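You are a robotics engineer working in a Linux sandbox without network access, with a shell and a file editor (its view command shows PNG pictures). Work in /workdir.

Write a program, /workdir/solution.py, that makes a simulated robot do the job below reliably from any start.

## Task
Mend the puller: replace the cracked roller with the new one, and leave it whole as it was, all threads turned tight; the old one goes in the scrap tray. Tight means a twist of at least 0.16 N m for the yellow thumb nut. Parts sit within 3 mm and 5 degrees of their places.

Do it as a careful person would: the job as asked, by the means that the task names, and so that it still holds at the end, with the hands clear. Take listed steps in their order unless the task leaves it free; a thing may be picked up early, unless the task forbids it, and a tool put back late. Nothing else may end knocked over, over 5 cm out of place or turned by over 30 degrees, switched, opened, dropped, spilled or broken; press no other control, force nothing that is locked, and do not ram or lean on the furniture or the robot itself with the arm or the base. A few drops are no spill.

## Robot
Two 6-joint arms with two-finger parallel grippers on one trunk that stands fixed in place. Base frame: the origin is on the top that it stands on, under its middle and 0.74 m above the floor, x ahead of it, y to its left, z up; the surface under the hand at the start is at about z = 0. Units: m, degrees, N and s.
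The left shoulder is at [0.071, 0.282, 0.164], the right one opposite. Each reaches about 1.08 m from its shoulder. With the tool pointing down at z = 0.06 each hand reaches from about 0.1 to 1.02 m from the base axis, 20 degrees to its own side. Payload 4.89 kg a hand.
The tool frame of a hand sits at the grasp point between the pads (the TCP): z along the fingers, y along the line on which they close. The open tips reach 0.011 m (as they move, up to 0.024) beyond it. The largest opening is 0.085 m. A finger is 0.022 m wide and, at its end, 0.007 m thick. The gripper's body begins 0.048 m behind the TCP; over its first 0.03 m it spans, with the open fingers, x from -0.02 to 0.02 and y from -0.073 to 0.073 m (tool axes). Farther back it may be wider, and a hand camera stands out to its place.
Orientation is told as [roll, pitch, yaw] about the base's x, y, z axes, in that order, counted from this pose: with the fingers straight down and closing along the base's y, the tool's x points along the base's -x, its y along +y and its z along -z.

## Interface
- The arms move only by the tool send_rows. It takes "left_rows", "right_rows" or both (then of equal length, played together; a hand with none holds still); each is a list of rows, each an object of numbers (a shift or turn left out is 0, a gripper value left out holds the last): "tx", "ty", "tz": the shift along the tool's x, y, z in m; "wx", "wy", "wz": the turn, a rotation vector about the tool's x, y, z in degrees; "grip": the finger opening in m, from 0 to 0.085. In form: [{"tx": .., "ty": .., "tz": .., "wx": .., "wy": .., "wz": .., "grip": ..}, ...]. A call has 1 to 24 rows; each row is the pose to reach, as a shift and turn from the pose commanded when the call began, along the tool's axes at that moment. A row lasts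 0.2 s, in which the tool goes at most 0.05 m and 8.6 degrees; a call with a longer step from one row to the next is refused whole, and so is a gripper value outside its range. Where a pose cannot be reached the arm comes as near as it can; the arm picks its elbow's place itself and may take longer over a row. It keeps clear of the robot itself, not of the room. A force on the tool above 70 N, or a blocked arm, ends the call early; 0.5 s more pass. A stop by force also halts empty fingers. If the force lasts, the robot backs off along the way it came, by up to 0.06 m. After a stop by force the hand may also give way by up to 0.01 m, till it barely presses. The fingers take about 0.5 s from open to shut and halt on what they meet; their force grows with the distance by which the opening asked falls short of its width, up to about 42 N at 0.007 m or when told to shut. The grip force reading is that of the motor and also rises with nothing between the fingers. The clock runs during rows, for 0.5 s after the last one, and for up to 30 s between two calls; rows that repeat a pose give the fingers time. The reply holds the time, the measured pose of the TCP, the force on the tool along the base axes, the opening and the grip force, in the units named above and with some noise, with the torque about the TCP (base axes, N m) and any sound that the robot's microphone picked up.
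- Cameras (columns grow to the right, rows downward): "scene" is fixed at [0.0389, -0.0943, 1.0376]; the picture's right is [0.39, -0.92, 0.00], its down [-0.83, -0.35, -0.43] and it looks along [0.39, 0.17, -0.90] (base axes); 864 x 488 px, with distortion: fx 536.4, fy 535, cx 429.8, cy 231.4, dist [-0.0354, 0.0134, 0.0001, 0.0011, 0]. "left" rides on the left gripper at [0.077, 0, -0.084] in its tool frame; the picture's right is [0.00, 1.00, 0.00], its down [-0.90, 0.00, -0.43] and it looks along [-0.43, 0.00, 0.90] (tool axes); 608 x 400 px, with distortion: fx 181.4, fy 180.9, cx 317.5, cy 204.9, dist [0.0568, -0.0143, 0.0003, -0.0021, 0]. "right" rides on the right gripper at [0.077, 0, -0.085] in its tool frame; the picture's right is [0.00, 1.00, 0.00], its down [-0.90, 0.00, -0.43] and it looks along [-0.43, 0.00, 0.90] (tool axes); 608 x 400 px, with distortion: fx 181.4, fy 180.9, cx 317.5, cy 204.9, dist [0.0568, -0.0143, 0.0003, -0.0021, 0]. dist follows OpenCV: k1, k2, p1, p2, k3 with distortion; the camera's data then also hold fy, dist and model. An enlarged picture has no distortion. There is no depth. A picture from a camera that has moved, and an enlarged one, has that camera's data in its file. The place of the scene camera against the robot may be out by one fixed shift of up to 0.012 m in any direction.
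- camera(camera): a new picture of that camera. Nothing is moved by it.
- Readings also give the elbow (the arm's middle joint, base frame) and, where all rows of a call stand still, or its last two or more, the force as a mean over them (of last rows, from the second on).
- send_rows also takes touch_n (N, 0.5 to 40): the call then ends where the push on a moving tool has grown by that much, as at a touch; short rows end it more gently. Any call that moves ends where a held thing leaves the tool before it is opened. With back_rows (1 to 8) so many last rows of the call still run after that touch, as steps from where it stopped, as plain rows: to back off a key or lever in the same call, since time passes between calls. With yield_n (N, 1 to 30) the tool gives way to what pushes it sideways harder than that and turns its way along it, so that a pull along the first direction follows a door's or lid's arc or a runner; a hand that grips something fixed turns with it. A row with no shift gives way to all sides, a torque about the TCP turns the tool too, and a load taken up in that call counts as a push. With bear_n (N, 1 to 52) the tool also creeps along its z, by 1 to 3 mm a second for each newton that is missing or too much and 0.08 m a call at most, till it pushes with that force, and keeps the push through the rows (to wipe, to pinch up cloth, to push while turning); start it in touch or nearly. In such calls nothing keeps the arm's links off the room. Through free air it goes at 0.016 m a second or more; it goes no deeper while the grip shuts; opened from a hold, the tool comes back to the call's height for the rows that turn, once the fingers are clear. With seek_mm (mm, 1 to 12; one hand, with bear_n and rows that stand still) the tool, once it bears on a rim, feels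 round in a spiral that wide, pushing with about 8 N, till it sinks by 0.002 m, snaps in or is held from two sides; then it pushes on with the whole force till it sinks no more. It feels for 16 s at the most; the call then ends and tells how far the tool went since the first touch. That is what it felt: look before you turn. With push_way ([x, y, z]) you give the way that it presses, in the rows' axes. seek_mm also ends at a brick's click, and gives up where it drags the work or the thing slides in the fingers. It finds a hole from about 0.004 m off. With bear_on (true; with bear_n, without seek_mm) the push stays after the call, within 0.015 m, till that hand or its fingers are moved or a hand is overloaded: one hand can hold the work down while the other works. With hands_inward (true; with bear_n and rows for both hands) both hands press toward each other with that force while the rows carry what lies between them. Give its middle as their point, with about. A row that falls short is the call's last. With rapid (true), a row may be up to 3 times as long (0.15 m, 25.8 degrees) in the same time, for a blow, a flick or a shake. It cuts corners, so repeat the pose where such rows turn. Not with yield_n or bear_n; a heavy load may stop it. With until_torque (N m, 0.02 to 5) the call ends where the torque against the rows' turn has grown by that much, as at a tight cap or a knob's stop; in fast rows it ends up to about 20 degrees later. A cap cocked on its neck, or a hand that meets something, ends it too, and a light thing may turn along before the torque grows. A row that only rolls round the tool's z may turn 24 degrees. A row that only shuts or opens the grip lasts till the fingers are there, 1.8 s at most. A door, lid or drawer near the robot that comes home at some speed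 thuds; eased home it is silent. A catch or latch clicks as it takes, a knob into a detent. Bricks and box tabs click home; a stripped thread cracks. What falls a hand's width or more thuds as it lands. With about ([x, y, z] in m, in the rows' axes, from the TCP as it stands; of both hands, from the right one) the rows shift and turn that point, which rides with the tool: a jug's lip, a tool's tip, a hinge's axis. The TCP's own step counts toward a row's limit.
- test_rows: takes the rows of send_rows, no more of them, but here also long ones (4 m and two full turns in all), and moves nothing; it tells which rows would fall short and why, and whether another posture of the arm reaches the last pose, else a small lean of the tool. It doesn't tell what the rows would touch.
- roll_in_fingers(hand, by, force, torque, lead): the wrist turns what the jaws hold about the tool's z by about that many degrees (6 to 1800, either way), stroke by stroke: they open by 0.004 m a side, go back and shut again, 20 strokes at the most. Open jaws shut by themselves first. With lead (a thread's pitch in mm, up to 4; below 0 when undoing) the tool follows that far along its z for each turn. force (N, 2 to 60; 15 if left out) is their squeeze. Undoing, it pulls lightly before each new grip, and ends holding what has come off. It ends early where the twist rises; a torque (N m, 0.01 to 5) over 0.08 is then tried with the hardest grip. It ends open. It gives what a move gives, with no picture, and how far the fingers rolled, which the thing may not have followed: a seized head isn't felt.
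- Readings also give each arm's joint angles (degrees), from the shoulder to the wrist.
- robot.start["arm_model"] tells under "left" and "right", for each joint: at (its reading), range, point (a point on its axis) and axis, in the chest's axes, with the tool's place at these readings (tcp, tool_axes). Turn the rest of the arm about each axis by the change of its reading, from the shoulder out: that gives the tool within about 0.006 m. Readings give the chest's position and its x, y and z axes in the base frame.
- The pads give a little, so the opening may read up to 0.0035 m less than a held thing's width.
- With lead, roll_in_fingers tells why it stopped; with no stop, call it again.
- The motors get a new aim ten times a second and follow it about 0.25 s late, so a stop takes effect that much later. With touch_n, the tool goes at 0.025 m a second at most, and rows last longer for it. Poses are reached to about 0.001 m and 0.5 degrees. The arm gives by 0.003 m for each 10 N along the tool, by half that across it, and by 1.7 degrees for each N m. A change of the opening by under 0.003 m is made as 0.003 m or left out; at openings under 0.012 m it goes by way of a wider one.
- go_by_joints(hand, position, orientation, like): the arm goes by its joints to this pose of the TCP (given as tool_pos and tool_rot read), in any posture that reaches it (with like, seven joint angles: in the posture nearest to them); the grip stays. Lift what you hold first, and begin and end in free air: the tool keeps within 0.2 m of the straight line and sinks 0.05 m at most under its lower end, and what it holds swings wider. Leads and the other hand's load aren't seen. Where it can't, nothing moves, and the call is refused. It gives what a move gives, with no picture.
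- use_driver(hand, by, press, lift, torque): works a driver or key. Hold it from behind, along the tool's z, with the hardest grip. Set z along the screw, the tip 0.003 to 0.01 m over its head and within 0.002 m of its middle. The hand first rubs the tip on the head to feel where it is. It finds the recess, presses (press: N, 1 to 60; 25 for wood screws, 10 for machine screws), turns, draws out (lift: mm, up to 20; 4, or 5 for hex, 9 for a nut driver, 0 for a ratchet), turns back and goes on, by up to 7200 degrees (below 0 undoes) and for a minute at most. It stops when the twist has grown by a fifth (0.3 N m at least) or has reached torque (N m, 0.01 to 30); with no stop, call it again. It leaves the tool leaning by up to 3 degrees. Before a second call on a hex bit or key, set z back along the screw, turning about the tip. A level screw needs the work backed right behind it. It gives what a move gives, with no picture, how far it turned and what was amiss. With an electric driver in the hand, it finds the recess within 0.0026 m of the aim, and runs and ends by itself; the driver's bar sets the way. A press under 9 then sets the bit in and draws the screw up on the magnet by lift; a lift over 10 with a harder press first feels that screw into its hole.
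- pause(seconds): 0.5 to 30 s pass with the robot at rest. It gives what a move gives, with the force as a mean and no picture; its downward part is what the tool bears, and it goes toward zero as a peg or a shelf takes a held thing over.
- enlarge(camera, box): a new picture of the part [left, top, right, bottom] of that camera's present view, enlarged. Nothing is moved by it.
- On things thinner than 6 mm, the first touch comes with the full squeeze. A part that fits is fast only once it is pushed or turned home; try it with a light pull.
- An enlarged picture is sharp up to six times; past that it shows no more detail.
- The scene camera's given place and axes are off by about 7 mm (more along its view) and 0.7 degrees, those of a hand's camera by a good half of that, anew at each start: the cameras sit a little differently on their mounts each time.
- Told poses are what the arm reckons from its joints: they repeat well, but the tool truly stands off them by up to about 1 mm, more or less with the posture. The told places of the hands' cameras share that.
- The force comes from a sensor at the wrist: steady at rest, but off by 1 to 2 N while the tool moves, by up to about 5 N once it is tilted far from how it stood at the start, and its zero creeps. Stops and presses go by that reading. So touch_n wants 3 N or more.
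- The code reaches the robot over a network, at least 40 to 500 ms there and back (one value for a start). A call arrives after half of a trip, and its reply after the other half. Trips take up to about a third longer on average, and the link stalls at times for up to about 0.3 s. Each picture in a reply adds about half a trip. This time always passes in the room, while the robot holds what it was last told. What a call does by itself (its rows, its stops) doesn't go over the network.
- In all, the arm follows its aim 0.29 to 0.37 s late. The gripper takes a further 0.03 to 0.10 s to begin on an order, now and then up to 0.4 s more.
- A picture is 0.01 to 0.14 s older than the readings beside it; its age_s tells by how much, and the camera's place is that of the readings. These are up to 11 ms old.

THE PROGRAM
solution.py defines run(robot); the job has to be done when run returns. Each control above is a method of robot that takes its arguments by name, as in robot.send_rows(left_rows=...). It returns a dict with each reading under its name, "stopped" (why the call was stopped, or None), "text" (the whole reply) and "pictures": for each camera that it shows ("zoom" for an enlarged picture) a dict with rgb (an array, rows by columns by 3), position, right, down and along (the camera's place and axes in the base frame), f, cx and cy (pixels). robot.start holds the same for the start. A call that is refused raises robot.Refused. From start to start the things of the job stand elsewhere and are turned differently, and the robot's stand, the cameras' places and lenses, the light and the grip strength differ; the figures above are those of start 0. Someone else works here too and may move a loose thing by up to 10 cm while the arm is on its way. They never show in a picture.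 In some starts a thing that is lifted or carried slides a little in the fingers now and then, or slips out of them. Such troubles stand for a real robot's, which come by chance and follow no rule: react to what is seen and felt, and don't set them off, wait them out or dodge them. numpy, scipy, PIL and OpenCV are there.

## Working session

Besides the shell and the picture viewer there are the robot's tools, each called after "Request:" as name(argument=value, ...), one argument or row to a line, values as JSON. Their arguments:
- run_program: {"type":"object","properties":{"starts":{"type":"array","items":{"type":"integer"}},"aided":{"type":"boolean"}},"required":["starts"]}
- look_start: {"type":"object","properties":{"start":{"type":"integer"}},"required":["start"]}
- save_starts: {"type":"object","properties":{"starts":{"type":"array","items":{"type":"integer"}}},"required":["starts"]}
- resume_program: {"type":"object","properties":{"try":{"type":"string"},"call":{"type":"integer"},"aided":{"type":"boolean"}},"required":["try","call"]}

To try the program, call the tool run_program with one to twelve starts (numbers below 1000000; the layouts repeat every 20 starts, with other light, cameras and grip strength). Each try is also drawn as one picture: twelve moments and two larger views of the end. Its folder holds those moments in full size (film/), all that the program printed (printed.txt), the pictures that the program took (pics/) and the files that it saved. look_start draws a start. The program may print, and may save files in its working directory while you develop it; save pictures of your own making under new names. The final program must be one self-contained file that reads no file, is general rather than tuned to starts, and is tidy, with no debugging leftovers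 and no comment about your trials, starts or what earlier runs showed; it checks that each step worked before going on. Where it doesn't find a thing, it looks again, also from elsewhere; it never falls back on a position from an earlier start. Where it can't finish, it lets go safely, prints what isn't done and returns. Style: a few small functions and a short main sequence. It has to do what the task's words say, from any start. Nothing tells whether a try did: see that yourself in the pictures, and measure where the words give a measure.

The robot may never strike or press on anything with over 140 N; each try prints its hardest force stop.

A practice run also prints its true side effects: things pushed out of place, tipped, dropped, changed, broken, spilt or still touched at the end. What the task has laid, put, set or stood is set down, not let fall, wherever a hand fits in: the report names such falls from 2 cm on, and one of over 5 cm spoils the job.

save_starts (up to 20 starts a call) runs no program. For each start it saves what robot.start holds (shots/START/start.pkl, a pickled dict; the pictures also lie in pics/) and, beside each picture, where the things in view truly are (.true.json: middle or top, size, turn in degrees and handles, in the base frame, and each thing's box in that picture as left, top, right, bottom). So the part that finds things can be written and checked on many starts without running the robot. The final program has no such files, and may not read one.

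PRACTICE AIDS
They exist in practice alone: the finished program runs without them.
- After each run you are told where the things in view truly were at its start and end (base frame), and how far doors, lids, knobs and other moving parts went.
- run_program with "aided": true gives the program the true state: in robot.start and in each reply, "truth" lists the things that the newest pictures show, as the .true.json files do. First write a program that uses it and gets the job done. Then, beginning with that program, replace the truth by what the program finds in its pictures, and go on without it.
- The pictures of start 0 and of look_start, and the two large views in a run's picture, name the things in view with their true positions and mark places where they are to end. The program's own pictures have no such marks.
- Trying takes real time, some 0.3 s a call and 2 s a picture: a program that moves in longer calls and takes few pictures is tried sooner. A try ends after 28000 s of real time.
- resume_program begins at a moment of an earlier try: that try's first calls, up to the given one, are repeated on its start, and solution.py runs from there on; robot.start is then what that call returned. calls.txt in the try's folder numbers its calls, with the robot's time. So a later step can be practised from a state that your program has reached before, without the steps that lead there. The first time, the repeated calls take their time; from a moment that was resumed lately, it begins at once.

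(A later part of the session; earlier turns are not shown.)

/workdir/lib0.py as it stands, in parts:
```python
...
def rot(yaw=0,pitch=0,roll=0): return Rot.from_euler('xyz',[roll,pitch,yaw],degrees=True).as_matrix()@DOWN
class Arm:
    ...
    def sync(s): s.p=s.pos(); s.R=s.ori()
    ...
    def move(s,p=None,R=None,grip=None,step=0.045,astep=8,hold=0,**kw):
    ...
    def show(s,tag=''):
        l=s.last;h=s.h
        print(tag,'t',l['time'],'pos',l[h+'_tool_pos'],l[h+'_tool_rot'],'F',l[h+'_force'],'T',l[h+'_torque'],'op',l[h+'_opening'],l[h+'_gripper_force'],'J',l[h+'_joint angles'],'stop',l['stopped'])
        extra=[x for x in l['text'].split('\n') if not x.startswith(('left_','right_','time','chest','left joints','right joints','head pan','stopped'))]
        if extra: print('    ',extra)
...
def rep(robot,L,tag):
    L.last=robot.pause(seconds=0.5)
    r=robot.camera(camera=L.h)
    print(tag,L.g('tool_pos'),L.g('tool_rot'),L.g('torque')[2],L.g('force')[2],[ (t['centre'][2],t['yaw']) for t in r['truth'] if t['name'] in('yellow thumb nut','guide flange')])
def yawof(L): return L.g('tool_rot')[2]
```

```bash
cd /workdir; cat runs/014_start0/printed.txt | cut -c1-250; cat > body.py <<'E'
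def run(robot):
    L=Arm(robot,'left')
    L.last=robot.roll_in_fingers(hand='left',by=900,force=30,lead=1.25,torque=0.25); L.show('roll'); L.sync()
    rep(robot,L,'open');  L.move(grip=0); rep(robot,L,'shut')
    y=yawof(L)
    for d in (1,2,3,4,6,10,20,30,40,50,60,70):
        L.move(R=rot(y+d)); rep(robot,L,d)
    for d in (60,50,40,30,20,10,5,0):
        L.move(R=rot(y+d)); rep(robot,L,d)
E
cat lib0.py body.py > solution.py
```

```text
shut [0.3004 0.024  0.1329] [ -0.4  -0.1 -90.1] -0.02 0.4 [(0.098, -89.0), (0.114, -96.0)]
tighten t 548.5 pos [0.3004, 0.024, 0.1329] [-0.4, -0.1, -94.0] F [0.4, 0.1, 0.2] T [0.02, 0.04, -0.03] op 0.0296 41.8 J [41.8, 2.0, 0.0, 120.9, 122.7, 89.7, -52.2] stop stopped in row 7 (left hand): the torque grew by the amount asked; the commanded
t [0.3004 0.024  0.1329] [ -0.4  -0.1 -93.9] -0.04 0.0 [(0.098, -89.0), (0.114, -99.0)]
1 [0.3003 0.0239 0.1329] [ -0.3   0.2 -93.3] -0.27 -0.1 [(0.098, -89.0), (0.114, -99.0)]
2 [0.3003 0.0239 0.1328] [ -0.1   0.  -91.7] -0.03 -0.2 [(0.098, -89.0), (0.114, -98.0)]
3 [0.3003 0.0239 0.1328] [ -0.1   0.  -90.8] -0.07 -0.1 [(0.098, -89.0), (0.114, -97.0)]
4 [0.3003 0.0239 0.1328] [ -0.1   0.  -89.8] -0.04 -0.3 [(0.098, -89.0), (0.114, -96.0)]
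6 [0.3003 0.0239 0.1328] [ -0.1   0.  -87.8] -0.04 -0.6 [(0.098, -89.0), (0.114, -94.0)]
10 [0.3003 0.0239 0.1328] [ -0.1   0.  -84. ] -0.03 0.0 [(0.098, -89.0), (0.114, -90.0)]
20 [0.3003 0.0239 0.1329] [ -0.1   0.  -73.8] -0.02 -0.3 [(0.098, -89.0), (0.114, -80.0)]
tighten t 569.3 pos [0.3003, 0.0239, 0.1328] [-0.1, 0.0, -93.2] F [0.4, 0.2, -0.3] T [-0.01, 0.05, -0.01] op 0.0296 41.4 J [41.9, 2.0, 0.0, 121.0, 122.9, 89.9, -51.3] stop stopped in row 22 (left hand): the torque grew by the amount asked; the comman
t [0.3003 0.0239 0.1328] [ -0.1   0.  -93.1] -0.03 0.3 [(0.098, -89.0), (0.114, -99.0)]
open [0.3003 0.0239 0.1328] [ -0.1   0.  -93.1] -0.02 0.0 [(0.098, -89.0), (0.114, -99.0)]
shut [0.3003 0.0238 0.133 ] [ -0.1   0.  -93.1] -0.01 0.4 [(0.098, -89.0), (0.114, -99.0)]
1 [0.3003 0.0238 0.133 ] [ -0.2   0.  -92.1] -0.03 -0.1 [(0.098, -89.0), (0.114, -98.0)]
2 [0.3003 0.0238 0.133 ] [ -0.2   0.  -91.2] -0.03 0.2 [(0.098, -89.0), (0.114, -98.0)]
3 [0.3003 0.0238 0.133 ] [ -0.2   0.  -90.2] -0.04 0.3 [(0.098, -89.0), (0.114, -97.0)]
4 [0.3003 0.0238 0.133 ] [ -0.2   0.  -89.2] -0.05 -0.1 [(0.098, -89.0), (0.114, -96.0)]
6 [0.3003 0.0238 0.133 ] [ -0.2   0.  -87.3] -0.03 -0.1 [(0.098, -89.0), (0.114, -94.0)]
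10 [0.3003 0.0238 0.133 ] [ -0.1   0.  -82.9] -0.02 -0.4 [(0.098, -89.0), (0.114, -89.0)]
```

Request:
resume_program(
  try="runs/004_start0",
  call=20,
  aided=true,
)

```text
start 0: the program ran to its end; ended at 129 s after 66 calls; force stops 0; side effects: wp nut is still touched; picture: runs/015_start0/film.png
truly, at the start (base frame, m): new roller middle [0.343, 0.23, 0.02], turned 41.0 degrees; guide flange middle [0.3, 0.024, 0.098], turned -90.0 degrees; yellow thumb nut middle [0.3, 0.024, 0.114], turned -90.0 degrees; cracked roller middle [0.3, 0.024, 0.07], turned -90.0 degrees; scrap tray top [0.3, -0.27, 0.004], turned 90.0 degrees; leaflet middle [0.546, -0.043, 0.133], turned -93.0 degrees; thread cone middle [0.453, -0.4, 0.068], turned 3.0 degrees; scrap tray middle [0.3, -0.27, 0.015], turned -90.0 degrees
truly, at the end (base frame, m): new roller middle [0.343, 0.23, 0.02], turned 41.0 degrees; guide flange middle [0.3, 0.024, 0.098], turned -90.0 degrees; yellow thumb nut middle [0.3, 0.024, 0.114], turned -83.0 degrees; cracked roller middle [0.3, 0.024, 0.07], turned -90.0 degrees; scrap tray top [0.3, -0.27, 0.004], turned 90.0 degrees; leaflet middle [0.546, -0.043, 0.133], turned -93.0 degrees; thread cone middle [0.453, -0.4, 0.068], turned 3.0 degrees; scrap tray middle [0.3, -0.27, 0.015], turned -90.0 degrees
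roll t 81.7 pos [0.3005, 0.0237, 0.1311] [0.5, 0.4, -31.3] F [0.0, 0.6, -0.1] T [-0.1, 0.01, 0.0] op 0.0445 0.0 J [42.2, 2.4, 0.0, 120.8, 122.8, 90.4, 10.8] stop the twist at the wrist rose to the torque asked for
     ['fingers rolled: 355.0', 'strokes: 4']
open [0.3006 0.0237 0.1311] [  0.5   0.4 -31.3] 0.0 0.1 [(0.098, -90.0), (0.114, -85.0)]
shut [0.3005 0.0237 0.1313] [  0.5   0.4 -31.3] 0.03 0.7 [(0.098, -90.0), (0.114, -85.0)]
1 [0.3005 0.0238 0.1313] [  0.4   0.1 -30.7] -0.21 0.3 [(0.098, -90.0), (0.114, -84.0)]
2 [0.3005 0.0238 0.1312] [  0.3   0.  -29.7] -0.25 0.5 [(0.098, -90.0), (0.114, -83.0)]
3 [0.3005 0.0238 0.1312] [  0.3   0.1 -29. ] -0.28 0.9 [(0.098, -90.0), (0.114, -83.0)]
4 [0.3005 0.0238 0.1312] [  0.3   0.  -27.8] -0.25 0.7 [(0.098, -90.0), (0.114, -82.0)]
6 [0.3005 0.0238 0.1312] [  0.3   0.  -25.9] -0.23 0.0 [(0.098, -90.0), (0.114, -80.0)]
10 [0.3005 0.0239 0.1312] [  0.2  -0.1 -21.6] -0.12 1.2 [(0.098, -90.0), (0.114, -76.0)]
20 [0.3005 0.024  0.1312] [  0.1  -0.2 -11.5] -0.05 0.1 [(0.098, -90.0), (0.114, -65.0)]
30 [0.3005 0.024  0.1313] [ 0.1 -0.1 -1.4] -0.01 0.1 [(0.098, -90.0), (0.114, -55.0)]
40 [0.3005 0.0241 0.1313] [ 0.1 -0.2  8.8] -0.03 0.4 [(0.098, -90.0), (0.114, -45.0)]
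50 [0.3005 0.0241 0.1313] [ 0.1 -0.2 18.5] -0.02 0.0 [(0.098, -90.0), (0.115, -35.0)]
60 [0.3005 0.0242 0.1314] [ 0.1 -0.2 28.6] -0.01 0.2 [(0.098, -90.0), (0.115, -25.0)]
70 [0.3005 0.0242 0.1314] [ 0.1 -0.2 38.6] -0.03 -0.4 [(0.098, -90.0), (0.115, -15.0)]
60 [0.3005 0.0242 0.1314] [ 0.1 -0.1 28.6] -0.01 0.1 [(0.098, -90.0), (0.115, -25.0)]
50 [0.3005 0.0241 0.1313] [ 0.1  0.  18.7] -0.05 0.4 [(0.098, -90.0), (0.115, -35.0)]
40 [0.3005 0.0241 0.1313] [0.1 0.1 8.6] -0.03 -0.2 [(0.098, -90.0), (0.114, -45.0)]
30 [0.3005 0.024  0.1312] [ 0.1  0.1 -1.4] -0.02 -0.1 [(0.098, -90.0), (0.114, -55.0)]
20 [0.3005 0.0239 0.1312] [  0.1   0.1 -11.3] 0.0 0.5 [(0.098, -90.0), (0.114, -64.0)]
10 [0.3005 0.0239 0.1312] [  0.1   0.  -21. ] 0.09 0.5 [(0.098, -90.0), (0.114, -74.0)]
5 [0.3005 0.0239 0.1312] [  0.1   0.  -26.2] 0.14 0.2 [(0.098, -90.0), (0.114, -79.0)]
0 [0.3005 0.0238 0.1312] [  0.2   0.  -31. ] 0.17 0.0 [(0.098, -90.0), (0.114, -83.0)]
```

```bash
cd /workdir; cat runs/015_start0/printed.txt | cut -c1-250
```

```text
roll t 81.7 pos [0.3005, 0.0237, 0.1311] [0.5, 0.4, -31.3] F [0.0, 0.6, -0.1] T [-0.1, 0.01, 0.0] op 0.0445 0.0 J [42.2, 2.4, 0.0, 120.8, 122.8, 90.4, 10.8] stop the twist at the wrist rose to the torque asked for
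     ['fingers rolled: 355.0', 'strokes: 4']
open [0.3006 0.0237 0.1311] [  0.5   0.4 -31.3] 0.0 0.1 [(0.098, -90.0), (0.114, -85.0)]
shut [0.3005 0.0237 0.1313] [  0.5   0.4 -31.3] 0.03 0.7 [(0.098, -90.0), (0.114, -85.0)]
1 [0.3005 0.0238 0.1313] [  0.4   0.1 -30.7] -0.21 0.3 [(0.098, -90.0), (0.114, -84.0)]
2 [0.3005 0.0238 0.1312] [  0.3   0.  -29.7] -0.25 0.5 [(0.098, -90.0), (0.114, -83.0)]
3 [0.3005 0.0238 0.1312] [  0.3   0.1 -29. ] -0.28 0.9 [(0.098, -90.0), (0.114, -83.0)]
4 [0.3005 0.0238 0.1312] [  0.3   0.  -27.8] -0.25 0.7 [(0.098, -90.0), (0.114, -82.0)]
6 [0.3005 0.0238 0.1312] [  0.3   0.  -25.9] -0.23 0.0 [(0.098, -90.0), (0.114, -80.0)]
10 [0.3005 0.0239 0.1312] [  0.2  -0.1 -21.6] -0.12 1.2 [(0.098, -90.0), (0.114, -76.0)]
20 [0.3005 0.024  0.1312] [  0.1  -0.2 -11.5] -0.05 0.1 [(0.098, -90.0), (0.114, -65.0)]
30 [0.3005 0.024  0.1313] [ 0.1 -0.1 -1.4] -0.01 0.1 [(0.098, -90.0), (0.114, -55.0)]
40 [0.3005 0.0241 0.1313] [ 0.1 -0.2  8.8] -0.03 0.4 [(0.098, -90.0), (0.114, -45.0)]
50 [0.3005 0.0241 0.1313] [ 0.1 -0.2 18.5] -0.02 0.0 [(0.098, -90.0), (0.115, -35.0)]
60 [0.3005 0.0242 0.1314] [ 0.1 -0.2 28.6] -0.01 0.2 [(0.098, -90.0), (0.115, -25.0)]
70 [0.3005 0.0242 0.1314] [ 0.1 -0.2 38.6] -0.03 -0.4 [(0.098, -90.0), (0.115, -15.0)]
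60 [0.3005 0.0242 0.1314] [ 0.1 -0.1 28.6] -0.01 0.1 [(0.098, -90.0), (0.115, -25.0)]
50 [0.3005 0.0241 0.1313] [ 0.1  0.  18.7] -0.05 0.4 [(0.098, -90.0), (0.115, -35.0)]
40 [0.3005 0.0241 0.1313] [0.1 0.1 8.6] -0.03 -0.2 [(0.098, -90.0), (0.114, -45.0)]
30 [0.3005 0.024  0.1312] [ 0.1  0.1 -1.4] -0.02 -0.1 [(0.098, -90.0), (0.114, -55.0)]
20 [0.3005 0.0239 0.1312] [  0.1   0.1 -11.3] 0.0 0.5 [(0.098, -90.0), (0.114, -64.0)]
10 [0.3005 0.0239 0.1312] [  0.1   0.  -21. ] 0.09 0.5 [(0.098, -90.0), (0.114, -74.0)]
5 [0.3005 0.0239 0.1312] [  0.1   0.  -26.2] 0.14 0.2 [(0.098, -90.0), (0.114, -79.0)]
0 [0.3005 0.0238 0.1312] [  0.2   0.  -31. ] 0.17 0.0 [(0.098, -90.0), (0.114, -83.0)]
```

```bash
cd /workdir; cat >> lib0.py <<'E'
def screw_on(robot,L):
    S=np.array([0.3,0.024,0])
    L.move([L.p[0],L.p[1],0.13],step=0.003,touch_n=4); L.show('nut on'); rep(robot,L,'on')
    for k in range(6):
        L.last=robot.roll_in_fingers(hand=L.h,by=1800,force=30,lead=1.25,torque=0.25); L.show('roll'); L.sync()
        st=L.last['stopped']; rep(robot,L,'rolled')
        if st: break
    L.move(grip=0); rep(robot,L,'shut')
    y=yawof(L)
    for d in (1,2,3,4,6,10,20,30,20,10,5,0,-3,-6,-9):
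        L.move(R=rot(y+d)); rep(robot,L,d)
E
cat > body.py <<'E'
def run(robot):
    L=Arm(robot,'left')
    L.move(R=rot(40))
    screw_on(robot,L)
E
cat lib0.py body.py > solution.py
```

```text
(no output)
```

Request:
resume_program(
  try="runs/005_start0",
  call=33,
  aided=true,
)

```text
start 0: the program ran to its end; ended at 416 s after 61 calls; force stops 0; side effects: wp nut is still touched; picture: runs/016_start0/film.png
truly, at the start (base frame, m): new roller middle [0.343, 0.23, 0.02], turned 41.0 degrees; guide flange middle [0.3, 0.024, 0.098], turned -90.0 degrees; yellow thumb nut middle [0.3, 0.024, 0.114], turned -90.0 degrees; cracked roller middle [0.3, 0.024, 0.07], turned -90.0 degrees; scrap tray top [0.3, -0.27, 0.004], turned 90.0 degrees; leaflet middle [0.546, -0.043, 0.133], turned -93.0 degrees; thread cone middle [0.453, -0.4, 0.068], turned 3.0 degrees; scrap tray middle [0.3, -0.27, 0.015], turned -90.0 degrees
truly, at the end (base frame, m): new roller middle [0.343, 0.23, 0.02], turned 41.0 degrees; guide flange middle [0.3, 0.024, 0.098], turned -90.0 degrees; yellow thumb nut middle [0.3, 0.024, 0.114], turned -140.0 degrees; cracked roller middle [0.3, 0.024, 0.07], turned -90.0 degrees; scrap tray top [0.3, -0.27, 0.004], turned 90.0 degrees; leaflet middle [0.546, -0.043, 0.133], turned -93.0 degrees; thread cone middle [0.453, -0.4, 0.068], turned 3.0 degrees; scrap tray middle [0.3, -0.27, 0.015], turned -90.0 degrees
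0242 0.1387] [ 0.  -0.1 40.3] 0.0 0.9 [(0.098, -90.0), (0.122, -140.0)]
roll t 289.6 pos [0.2997, 0.0242, 0.1357] [0.4, -1.1, 170.2] F [-0.3, -0.3, 0.2] T [0.02, -0.05, -0.02] op 0.0445 0.0 J [41.5, 1.8, 0.0, 120.5, 121.6, 89.1, -148.3] stop None
     ['fingers rolled: 1130.0', 'strokes: 7']
rolled [0.2996 0.0242 0.1358] [  0.4  -1.1 170.2] -0.02 0.1 [(0.098, -90.0), (0.118, 170.0)]
roll t 354.4 pos [0.3003, 0.0238, 0.1321] [-0.8, -0.9, 170.1] F [-0.3, 0.3, -0.1] T [-0.05, -0.05, -0.01] op 0.0445 0.2 J [42.1, 2.6, 0.0, 120.2, 121.6, 90.2, -147.8] stop None
     ['fingers rolled: 900.0', 'strokes: 6']
rolled [0.3003 0.0238 0.1321] [ -0.8  -0.9 170.1] -0.01 -0.3 [(0.098, -90.0), (0.115, -11.0)]
roll t 379.8 pos [0.3001, 0.0237, 0.1316] [-0.3, 1.1, -86.7] F [-0.5, 0.4, -0.6] T [-0.09, -0.08, -0.01] op 0.0447 0.1 J [42.3, 2.7, 0.0, 120.3, 122.0, 90.6, -44.4] stop the twist at the wrist rose to the torque asked for
     ['fingers rolled: 112.0', 'strokes: 3']
rolled [0.3001 0.0237 0.1315] [ -0.3   1.1 -86.7] -0.01 -0.6 [(0.098, -90.0), (0.114, -133.0)]
shut [0.3001 0.0237 0.1318] [ -0.3   1.1 -86.7] -0.01 -0.2 [(0.098, -90.0), (0.114, -133.0)]
1 [0.3001 0.0239 0.1318] [ -0.2   0.4 -86.1] -0.23 -0.8 [(0.098, -90.0), (0.114, -132.0)]
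2 [0.3001 0.0239 0.1317] [ -0.2   0.1 -84.8] -0.23 0.3 [(0.098, -90.0), (0.114, -131.0)]
3 [0.3001 0.0239 0.1317] [ -0.3   0.1 -84.1] -0.21 -0.7 [(0.098, -90.0), (0.114, -131.0)]
4 [0.3001 0.0239 0.1317] [ -0.3   0.1 -82.9] -0.21 0.0 [(0.098, -90.0), (0.114, -129.0)]
6 [0.3001 0.024  0.1317] [ -0.2   0.1 -81.2] -0.16 0.0 [(0.098, -90.0), (0.114, -128.0)]
10 [0.3001 0.024  0.1317] [ -0.2   0.1 -76.8] -0.18 -0.2 [(0.098, -90.0), (0.114, -123.0)]
20 [0.3001 0.024  0.1318] [ -0.2   0.1 -66.8] -0.06 0.1 [(0.098, -90.0), (0.114, -113.0)]
30 [0.3001 0.024  0.1318] [ -0.1   0.1 -56.8] -0.03 0.1 [(0.098, -90.0), (0.114, -103.0)]
20 [0.3001 0.024  0.1317] [ -0.2   0.2 -66.8] -0.04 -0.3 [(0.098, -90.0), (0.114, -113.0)]
10 [0.3001 0.024  0.1317] [ -0.3   0.2 -76.3] 0.02 0.0 [(0.098, -90.0), (0.114, -122.0)]
5 [0.3001 0.024  0.1317] [ -0.3   0.2 -81.4] 0.07 -0.5 [(0.098, -90.0), (0.114, -127.0)]
0 [0.3002 0.024  0.1317] [ -0.4   0.1 -86.3] 0.09 0.0 [(0.098, -90.0), (0.114, -131.0)]
-3 [0.3002 0.0239 0.1317] [ -0.4   0.1 -89.4] 0.18 -0.6 [(0.098, -90.0), (0.114, -134.0)]
-6 [0.3001 0.0239 0.1316] [ -0.4   0.2 -92.3] 0.18 0.6 [(0.098, -90.0), (0.114, -137.0)]
-9 [0.3002 0.0239 0.1316] [ -0.5   0.1 -95.2] 0.2 -0.3 [(0.098, -90.0), (0.114, -140.0)]
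```

```bash
cd /workdir; cat runs/016_start0/printed.txt | cut -c1-250
```

```text
nut on t 223.1 pos [0.3003, 0.0242, 0.1387] [0.0, -0.1, 40.3] F [0.0, -0.1, 0.8] T [0.05, -0.04, 0.0] op 0.0299 41.9 J [42.0, 1.5, 0.0, 120.6, 122.1, 90.1, 82.2] stop stopped in row 11 (left hand): the force on the tool changed by as much as was aske
on [0.3003 0.0242 0.1387] [ 0.  -0.1 40.3] 0.0 0.9 [(0.098, -90.0), (0.122, -140.0)]
roll t 289.6 pos [0.2997, 0.0242, 0.1357] [0.4, -1.1, 170.2] F [-0.3, -0.3, 0.2] T [0.02, -0.05, -0.02] op 0.0445 0.0 J [41.5, 1.8, 0.0, 120.5, 121.6, 89.1, -148.3] stop None
     ['fingers rolled: 1130.0', 'strokes: 7']
rolled [0.2996 0.0242 0.1358] [  0.4  -1.1 170.2] -0.02 0.1 [(0.098, -90.0), (0.118, 170.0)]
roll t 354.4 pos [0.3003, 0.0238, 0.1321] [-0.8, -0.9, 170.1] F [-0.3, 0.3, -0.1] T [-0.05, -0.05, -0.01] op 0.0445 0.2 J [42.1, 2.6, 0.0, 120.2, 121.6, 90.2, -147.8] stop None
     ['fingers rolled: 900.0', 'strokes: 6']
rolled [0.3003 0.0238 0.1321] [ -0.8  -0.9 170.1] -0.01 -0.3 [(0.098, -90.0), (0.115, -11.0)]
roll t 379.8 pos [0.3001, 0.0237, 0.1316] [-0.3, 1.1, -86.7] F [-0.5, 0.4, -0.6] T [-0.09, -0.08, -0.01] op 0.0447 0.1 J [42.3, 2.7, 0.0, 120.3, 122.0, 90.6, -44.4] stop the twist at the wrist rose to the torque asked for
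     ['fingers rolled: 112.0', 'strokes: 3']
rolled [0.3001 0.0237 0.1315] [ -0.3   1.1 -86.7] -0.01 -0.6 [(0.098, -90.0), (0.114, -133.0)]
shut [0.3001 0.0237 0.1318] [ -0.3   1.1 -86.7] -0.01 -0.2 [(0.098, -90.0), (0.114, -133.0)]
1 [0.3001 0.0239 0.1318] [ -0.2   0.4 -86.1] -0.23 -0.8 [(0.098, -90.0), (0.114, -132.0)]
2 [0.3001 0.0239 0.1317] [ -0.2   0.1 -84.8] -0.23 0.3 [(0.098, -90.0), (0.114, -131.0)]
3 [0.3001 0.0239 0.1317] [ -0.3   0.1 -84.1] -0.21 -0.7 [(0.098, -90.0), (0.114, -131.0)]
4 [0.3001 0.0239 0.1317] [ -0.3   0.1 -82.9] -0.21 0.0 [(0.098, -90.0), (0.114, -129.0)]
6 [0.3001 0.024  0.1317] [ -0.2   0.1 -81.2] -0.16 0.0 [(0.098, -90.0), (0.114, -128.0)]
10 [0.3001 0.024  0.1317] [ -0.2   0.1 -76.8] -0.18 -0.2 [(0.098, -90.0), (0.114, -123.0)]
20 [0.3001 0.024  0.1318] [ -0.2   0.1 -66.8] -0.06 0.1 [(0.098, -90.0), (0.114, -113.0)]
30 [0.3001 0.024  0.1318] [ -0.1   0.1 -56.8] -0.03 0.1 [(0.098, -90.0), (0.114, -103.0)]
20 [0.3001 0.024  0.1317] [ -0.2   0.2 -66.8] -0.04 -0.3 [(0.098, -90.0), (0.114, -113.0)]
10 [0.3001 0.024  0.1317] [ -0.3   0.2 -76.3] 0.02 0.0 [(0.098, -90.0), (0.114, -122.0)]
5 [0.3001 0.024  0.1317] [ -0.3   0.2 -81.4] 0.07 -0.5 [(0.098, -90.0), (0.114, -127.0)]
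0 [0.3002 0.024  0.1317] [ -0.4   0.1 -86.3] 0.09 0.0 [(0.098, -90.0), (0.114, -131.0)]
-3 [0.3002 0.0239 0.1317] [ -0.4   0.1 -89.4] 0.18 -0.6 [(0.098, -90.0), (0.114, -134.0)]
-6 [0.3001 0.0239 0.1316] [ -0.4   0.2 -92.3] 0.18 0.6 [(0.098, -90.0), (0.114, -137.0)]
-9 [0.3002 0.0239 0.1316] [ -0.5   0.1 -95.2] 0.2 -0.3 [(0.098, -90.0), (0.114, -140.0)]
```

```bash
cd /workdir; ls; cat lib0.py; echo -------; cat body.py; echo ------; cat geo.py; cat mont.py; ls runs
```

```text
body.py
geo.py
lib0.py
mont.py
pics
runs
shots
solution.py
start0
v
import time, pickle
import numpy as np, cv2
from scipy.spatial.transform import Rotation as Rot
np.set_printoptions(precision=4,suppress=True,linewidth=200)
DOWN=np.diag([-1.,1,-1])
def rot(yaw=0,pitch=0,roll=0): return Rot.from_euler('xyz',[roll,pitch,yaw],degrees=True).as_matrix()@DOWN
class Arm:
    def __init__(s,robot,hand):
        s.r=robot; s.h=hand; s.last=robot.start; s.sync()
    def pos(s): return np.array(s.last[s.h+'_tool_pos'])
    def ori(s):
        a=s.last[s.h+'_tool_rot']; return rot(a[2],a[1],a[0])
    def sync(s): s.p=s.pos(); s.R=s.ori()
    def g(s,k): return np.array(s.last[s.h+'_'+k])
    def row(s,p,R,grip=None):
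        t=s.R.T@(p-s.p); w=Rot.from_matrix(s.R.T@R).as_rotvec(degrees=True)
        d=dict(zip(('tx','ty','tz','wx','wy','wz'),map(float,[*t,*w])))
        if grip is not None: d['grip']=float(grip)
        return d
    def path(s,p,R,step=0.045,astep=8):
        w=Rot.from_matrix(s.R.T@R).as_rotvec()
        n=max(1,int(np.ceil(max(np.linalg.norm(p-s.p)/step,np.degrees(np.linalg.norm(w))/astep))))
        return [(s.p+(p-s.p)*k/n,s.R@Rot.from_rotvec(w*k/n).as_matrix()) for k in range(1,n+1)]
    def move(s,p=None,R=None,grip=None,step=0.045,astep=8,hold=0,**kw):
        p=s.p if p is None else np.array(p,float); R=s.R if R is None else R
        P=s.path(p,R,step,astep); P+= [P[-1]]*hold
        while P:
            c,P=P[:24],P[24:]
            s.last=s.r.send_rows(**{s.h+'_rows':[s.row(a,b,grip) for a,b in c]},**kw)
            s.p,s.R=c[-1]
            if 'out of reach' in s.last['text']:
                s.show('SHORT'); raise RuntimeError('short')
            if s.last['stopped']:
                s.sync(); break
        return s.last
    def test(s,p,R):
        return s.r.test_rows(**{s.h+'_rows':[s.row(np.array(p,float),R)]})
    def show(s,tag=''):
        l=s.last;h=s.h
        print(tag,'t',l['time'],'pos',l[h+'_tool_pos'],l[h+'_tool_rot'],'F',l[h+'_force'],'T',l[h+'_torque'],'op',l[h+'_opening'],l[h+'_gripper_force'],'J',l[h+'_joint angles'],'stop',l['stopped'])
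        extra=[x for x in l['text'].split('\n') if not x.startswith(('left_','right_','time','chest','left joints','right joints','head pan','stopped'))]
        if extra: print('    ',extra)
def truth(r,name):
    for t in r['truth']:
        if t['name']==name and 'centre' in t: return t
def project(p,X):
    A=np.array([p['right'],p['down'],p['along']]); c=(np.array(X,float).reshape(-1,3)-p['position'])@A.T
    K=np.array([[p['f'],0,p['cx']],[0,p.get('fy',p['f']),p['cy']],[0,0,1.]])
    return cv2.projectPoints(c,np.zeros(3),np.zeros(3),K,np.array(p.get('dist',[0]*5),float))[0].reshape(-1,2)
def zoom(robot,cam,X,half=0.05,full=None):
    p=full or robot.camera(camera=cam)['pictures'][cam]
    u,v=project(p,X)[0]; r=p['f']*half/((np.array(X)-p['position'])@p['along'])
    r=max(r,33)
    z=robot.enlarge(camera=cam,box=[int(max(0,u-r)),int(max(0,v-r)),int(min(607,u+r)),int(min(399,v+r))])
    return z['pictures']['zoom']
def tr(r):
    for t in r['truth']:
        if t['name'] in ('new roller','guide flange','yellow thumb nut','cracked roller'): print('    ',t['name'],t['centre'],t['yaw'],t['tilt'])

def look(robot,cam,X,half=0.04):
    r=robot.camera(camera=cam); tr(r)
    zoom(robot,cam,X,half,r['pictures'][cam])
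def rep(robot,L,tag):
    L.last=robot.pause(seconds=0.5)
    r=robot.camera(camera=L.h)
    print(tag,L.g('tool_pos'),L.g('tool_rot'),L.g('torque')[2],L.g('force')[2],[ (t['centre'][2],t['yaw']) for t in r['truth'] if t['name'] in('yellow thumb nut','guide flange')])
def yawof(L): return L.g('tool_rot')[2]
def screw_on(robot,L):
    S=np.array([0.3,0.024,0])
    L.move([L.p[0],L.p[1],0.13],step=0.003,touch_n=4); L.show('nut on'); rep(robot,L,'on')
    for k in range(6):
        L.last=robot.roll_in_fingers(hand=L.h,by=1800,force=30,lead=1.25,torque=0.25); L.show('roll'); L.sync()
        st=L.last['stopped']; rep(robot,L,'rolled')
        if st: break
    L.move(grip=0); rep(robot,L,'shut')
    y=yawof(L)
    for d in (1,2,3,4,6,10,20,30,20,10,5,0,-3,-6,-9):
        L.move(R=rot(y+d)); rep(robot,L,d)
-------
def run(robot):
    L=Arm(robot,'left')
    L.move(R=rot(40))
    screw_on(robot,L)
------
import pickle,json,numpy as np,cv2
np.set_printoptions(precision=4,suppress=True,linewidth=200)
def start(i): return pickle.load(open(f'shots/{i}/start.pkl','rb'))
def true(i):
    d={}
    for c in ('scene','right','left'):
        for t in json.load(open(f'shots/{i}/pics/000_{c}.true.json'))['things']:
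            if 'centre' in t: d[t['name']]=t
    return d
def load(path):
    p=json.load(open(path.replace('.png','.json')))
    for k in ('position','right','down','along'): p[k]=np.array(p[k])
    p['rgb']=cv2.imread(path)[:,:,::-1].copy(); return p
def K(p): return np.array([[p['f'],0,p['cx']],[0,p.get('fy',p['f']),p['cy']],[0,0,1.]])
def D(p): return np.array(p.get('dist',[0]*5),float)
def A(p): return np.array([p['right'],p['down'],p['along']])
def ray(p,uv):
    n=cv2.undistortPoints(np.array(uv,float).reshape(-1,1,2),K(p),D(p)).reshape(-1,2)
    return np.c_[n,np.ones(len(n))]@A(p)
def onz(p,uv,z):
    d=ray(p,uv); return p['position']+d*((z-p['position'][2])/d[:,2])[:,None]
def proj(p,X):
    c=(np.array(X,float).reshape(-1,3)-p['position'])@A(p).T
    return cv2.projectPoints(c,np.zeros(3),np.zeros(3),K(p),D(p))[0].reshape(-1,2)
def ortho(p,x0,x1,y0,y1,z,res):
    xs=np.arange(x1,x0,-res); ys=np.arange(y1,y0,-res)
    X,Y=np.meshgrid(xs,ys,indexing='ij'); P=np.c_[X.ravel(),Y.ravel(),np.full(X.size,z)]
    c=(P-p['position'])@A(p).T
    uv=proj(p,P); bad=(c[:,2]<=0.01)|(np.hypot(c[:,0],c[:,1])>2.1*c[:,2]); uv[bad]=-10
    uv=uv.reshape(*X.shape,2).astype(np.float32)
    return cv2.remap(p['rgb'],uv[...,0],uv[...,1],cv2.INTER_LINEAR)
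import sys, cv2, numpy as np
def mont(files,out,cols=2,scale=1.0,labels=None):
    ims=[cv2.imread(f) if isinstance(f,str) else f for f in files]
    ims=[cv2.resize(i,None,fx=scale,fy=scale,interpolation=cv2.INTER_AREA if scale<1 else cv2.INTER_CUBIC) for i in ims]
    h=max(i.shape[0] for i in ims); w=max(i.shape[1] for i in ims)
    rows=(len(ims)+cols-1)//cols
    M=np.zeros((rows*h,cols*w,3),np.uint8)
    for k,i in enumerate(ims):
        r,c=divmod(k,cols); M[r*h:r*h+i.shape[0],c*w:c*w+i.shape[1]]=i
        l=labels[k] if labels else (files[k][-28:] if isinstance(files[k],str) else str(k))
        cv2.putText(M,l,(c*w+4,r*h+14),0,0.45,(0,255,0),1)
    cv2.imwrite(out,M)
if __name__=='__main__':
    mont(sys.argv[4:],sys.argv[1],int(sys.argv[2]),float(sys.argv[3]))
002_start16
003_start11
003_start17
003_start18
004_start0
005_start0
006_start0
007_start0
008_start0
009_start0
010_start0
011_start0
012_start0
013_start0
014_start0
015_start0
016_start0
```

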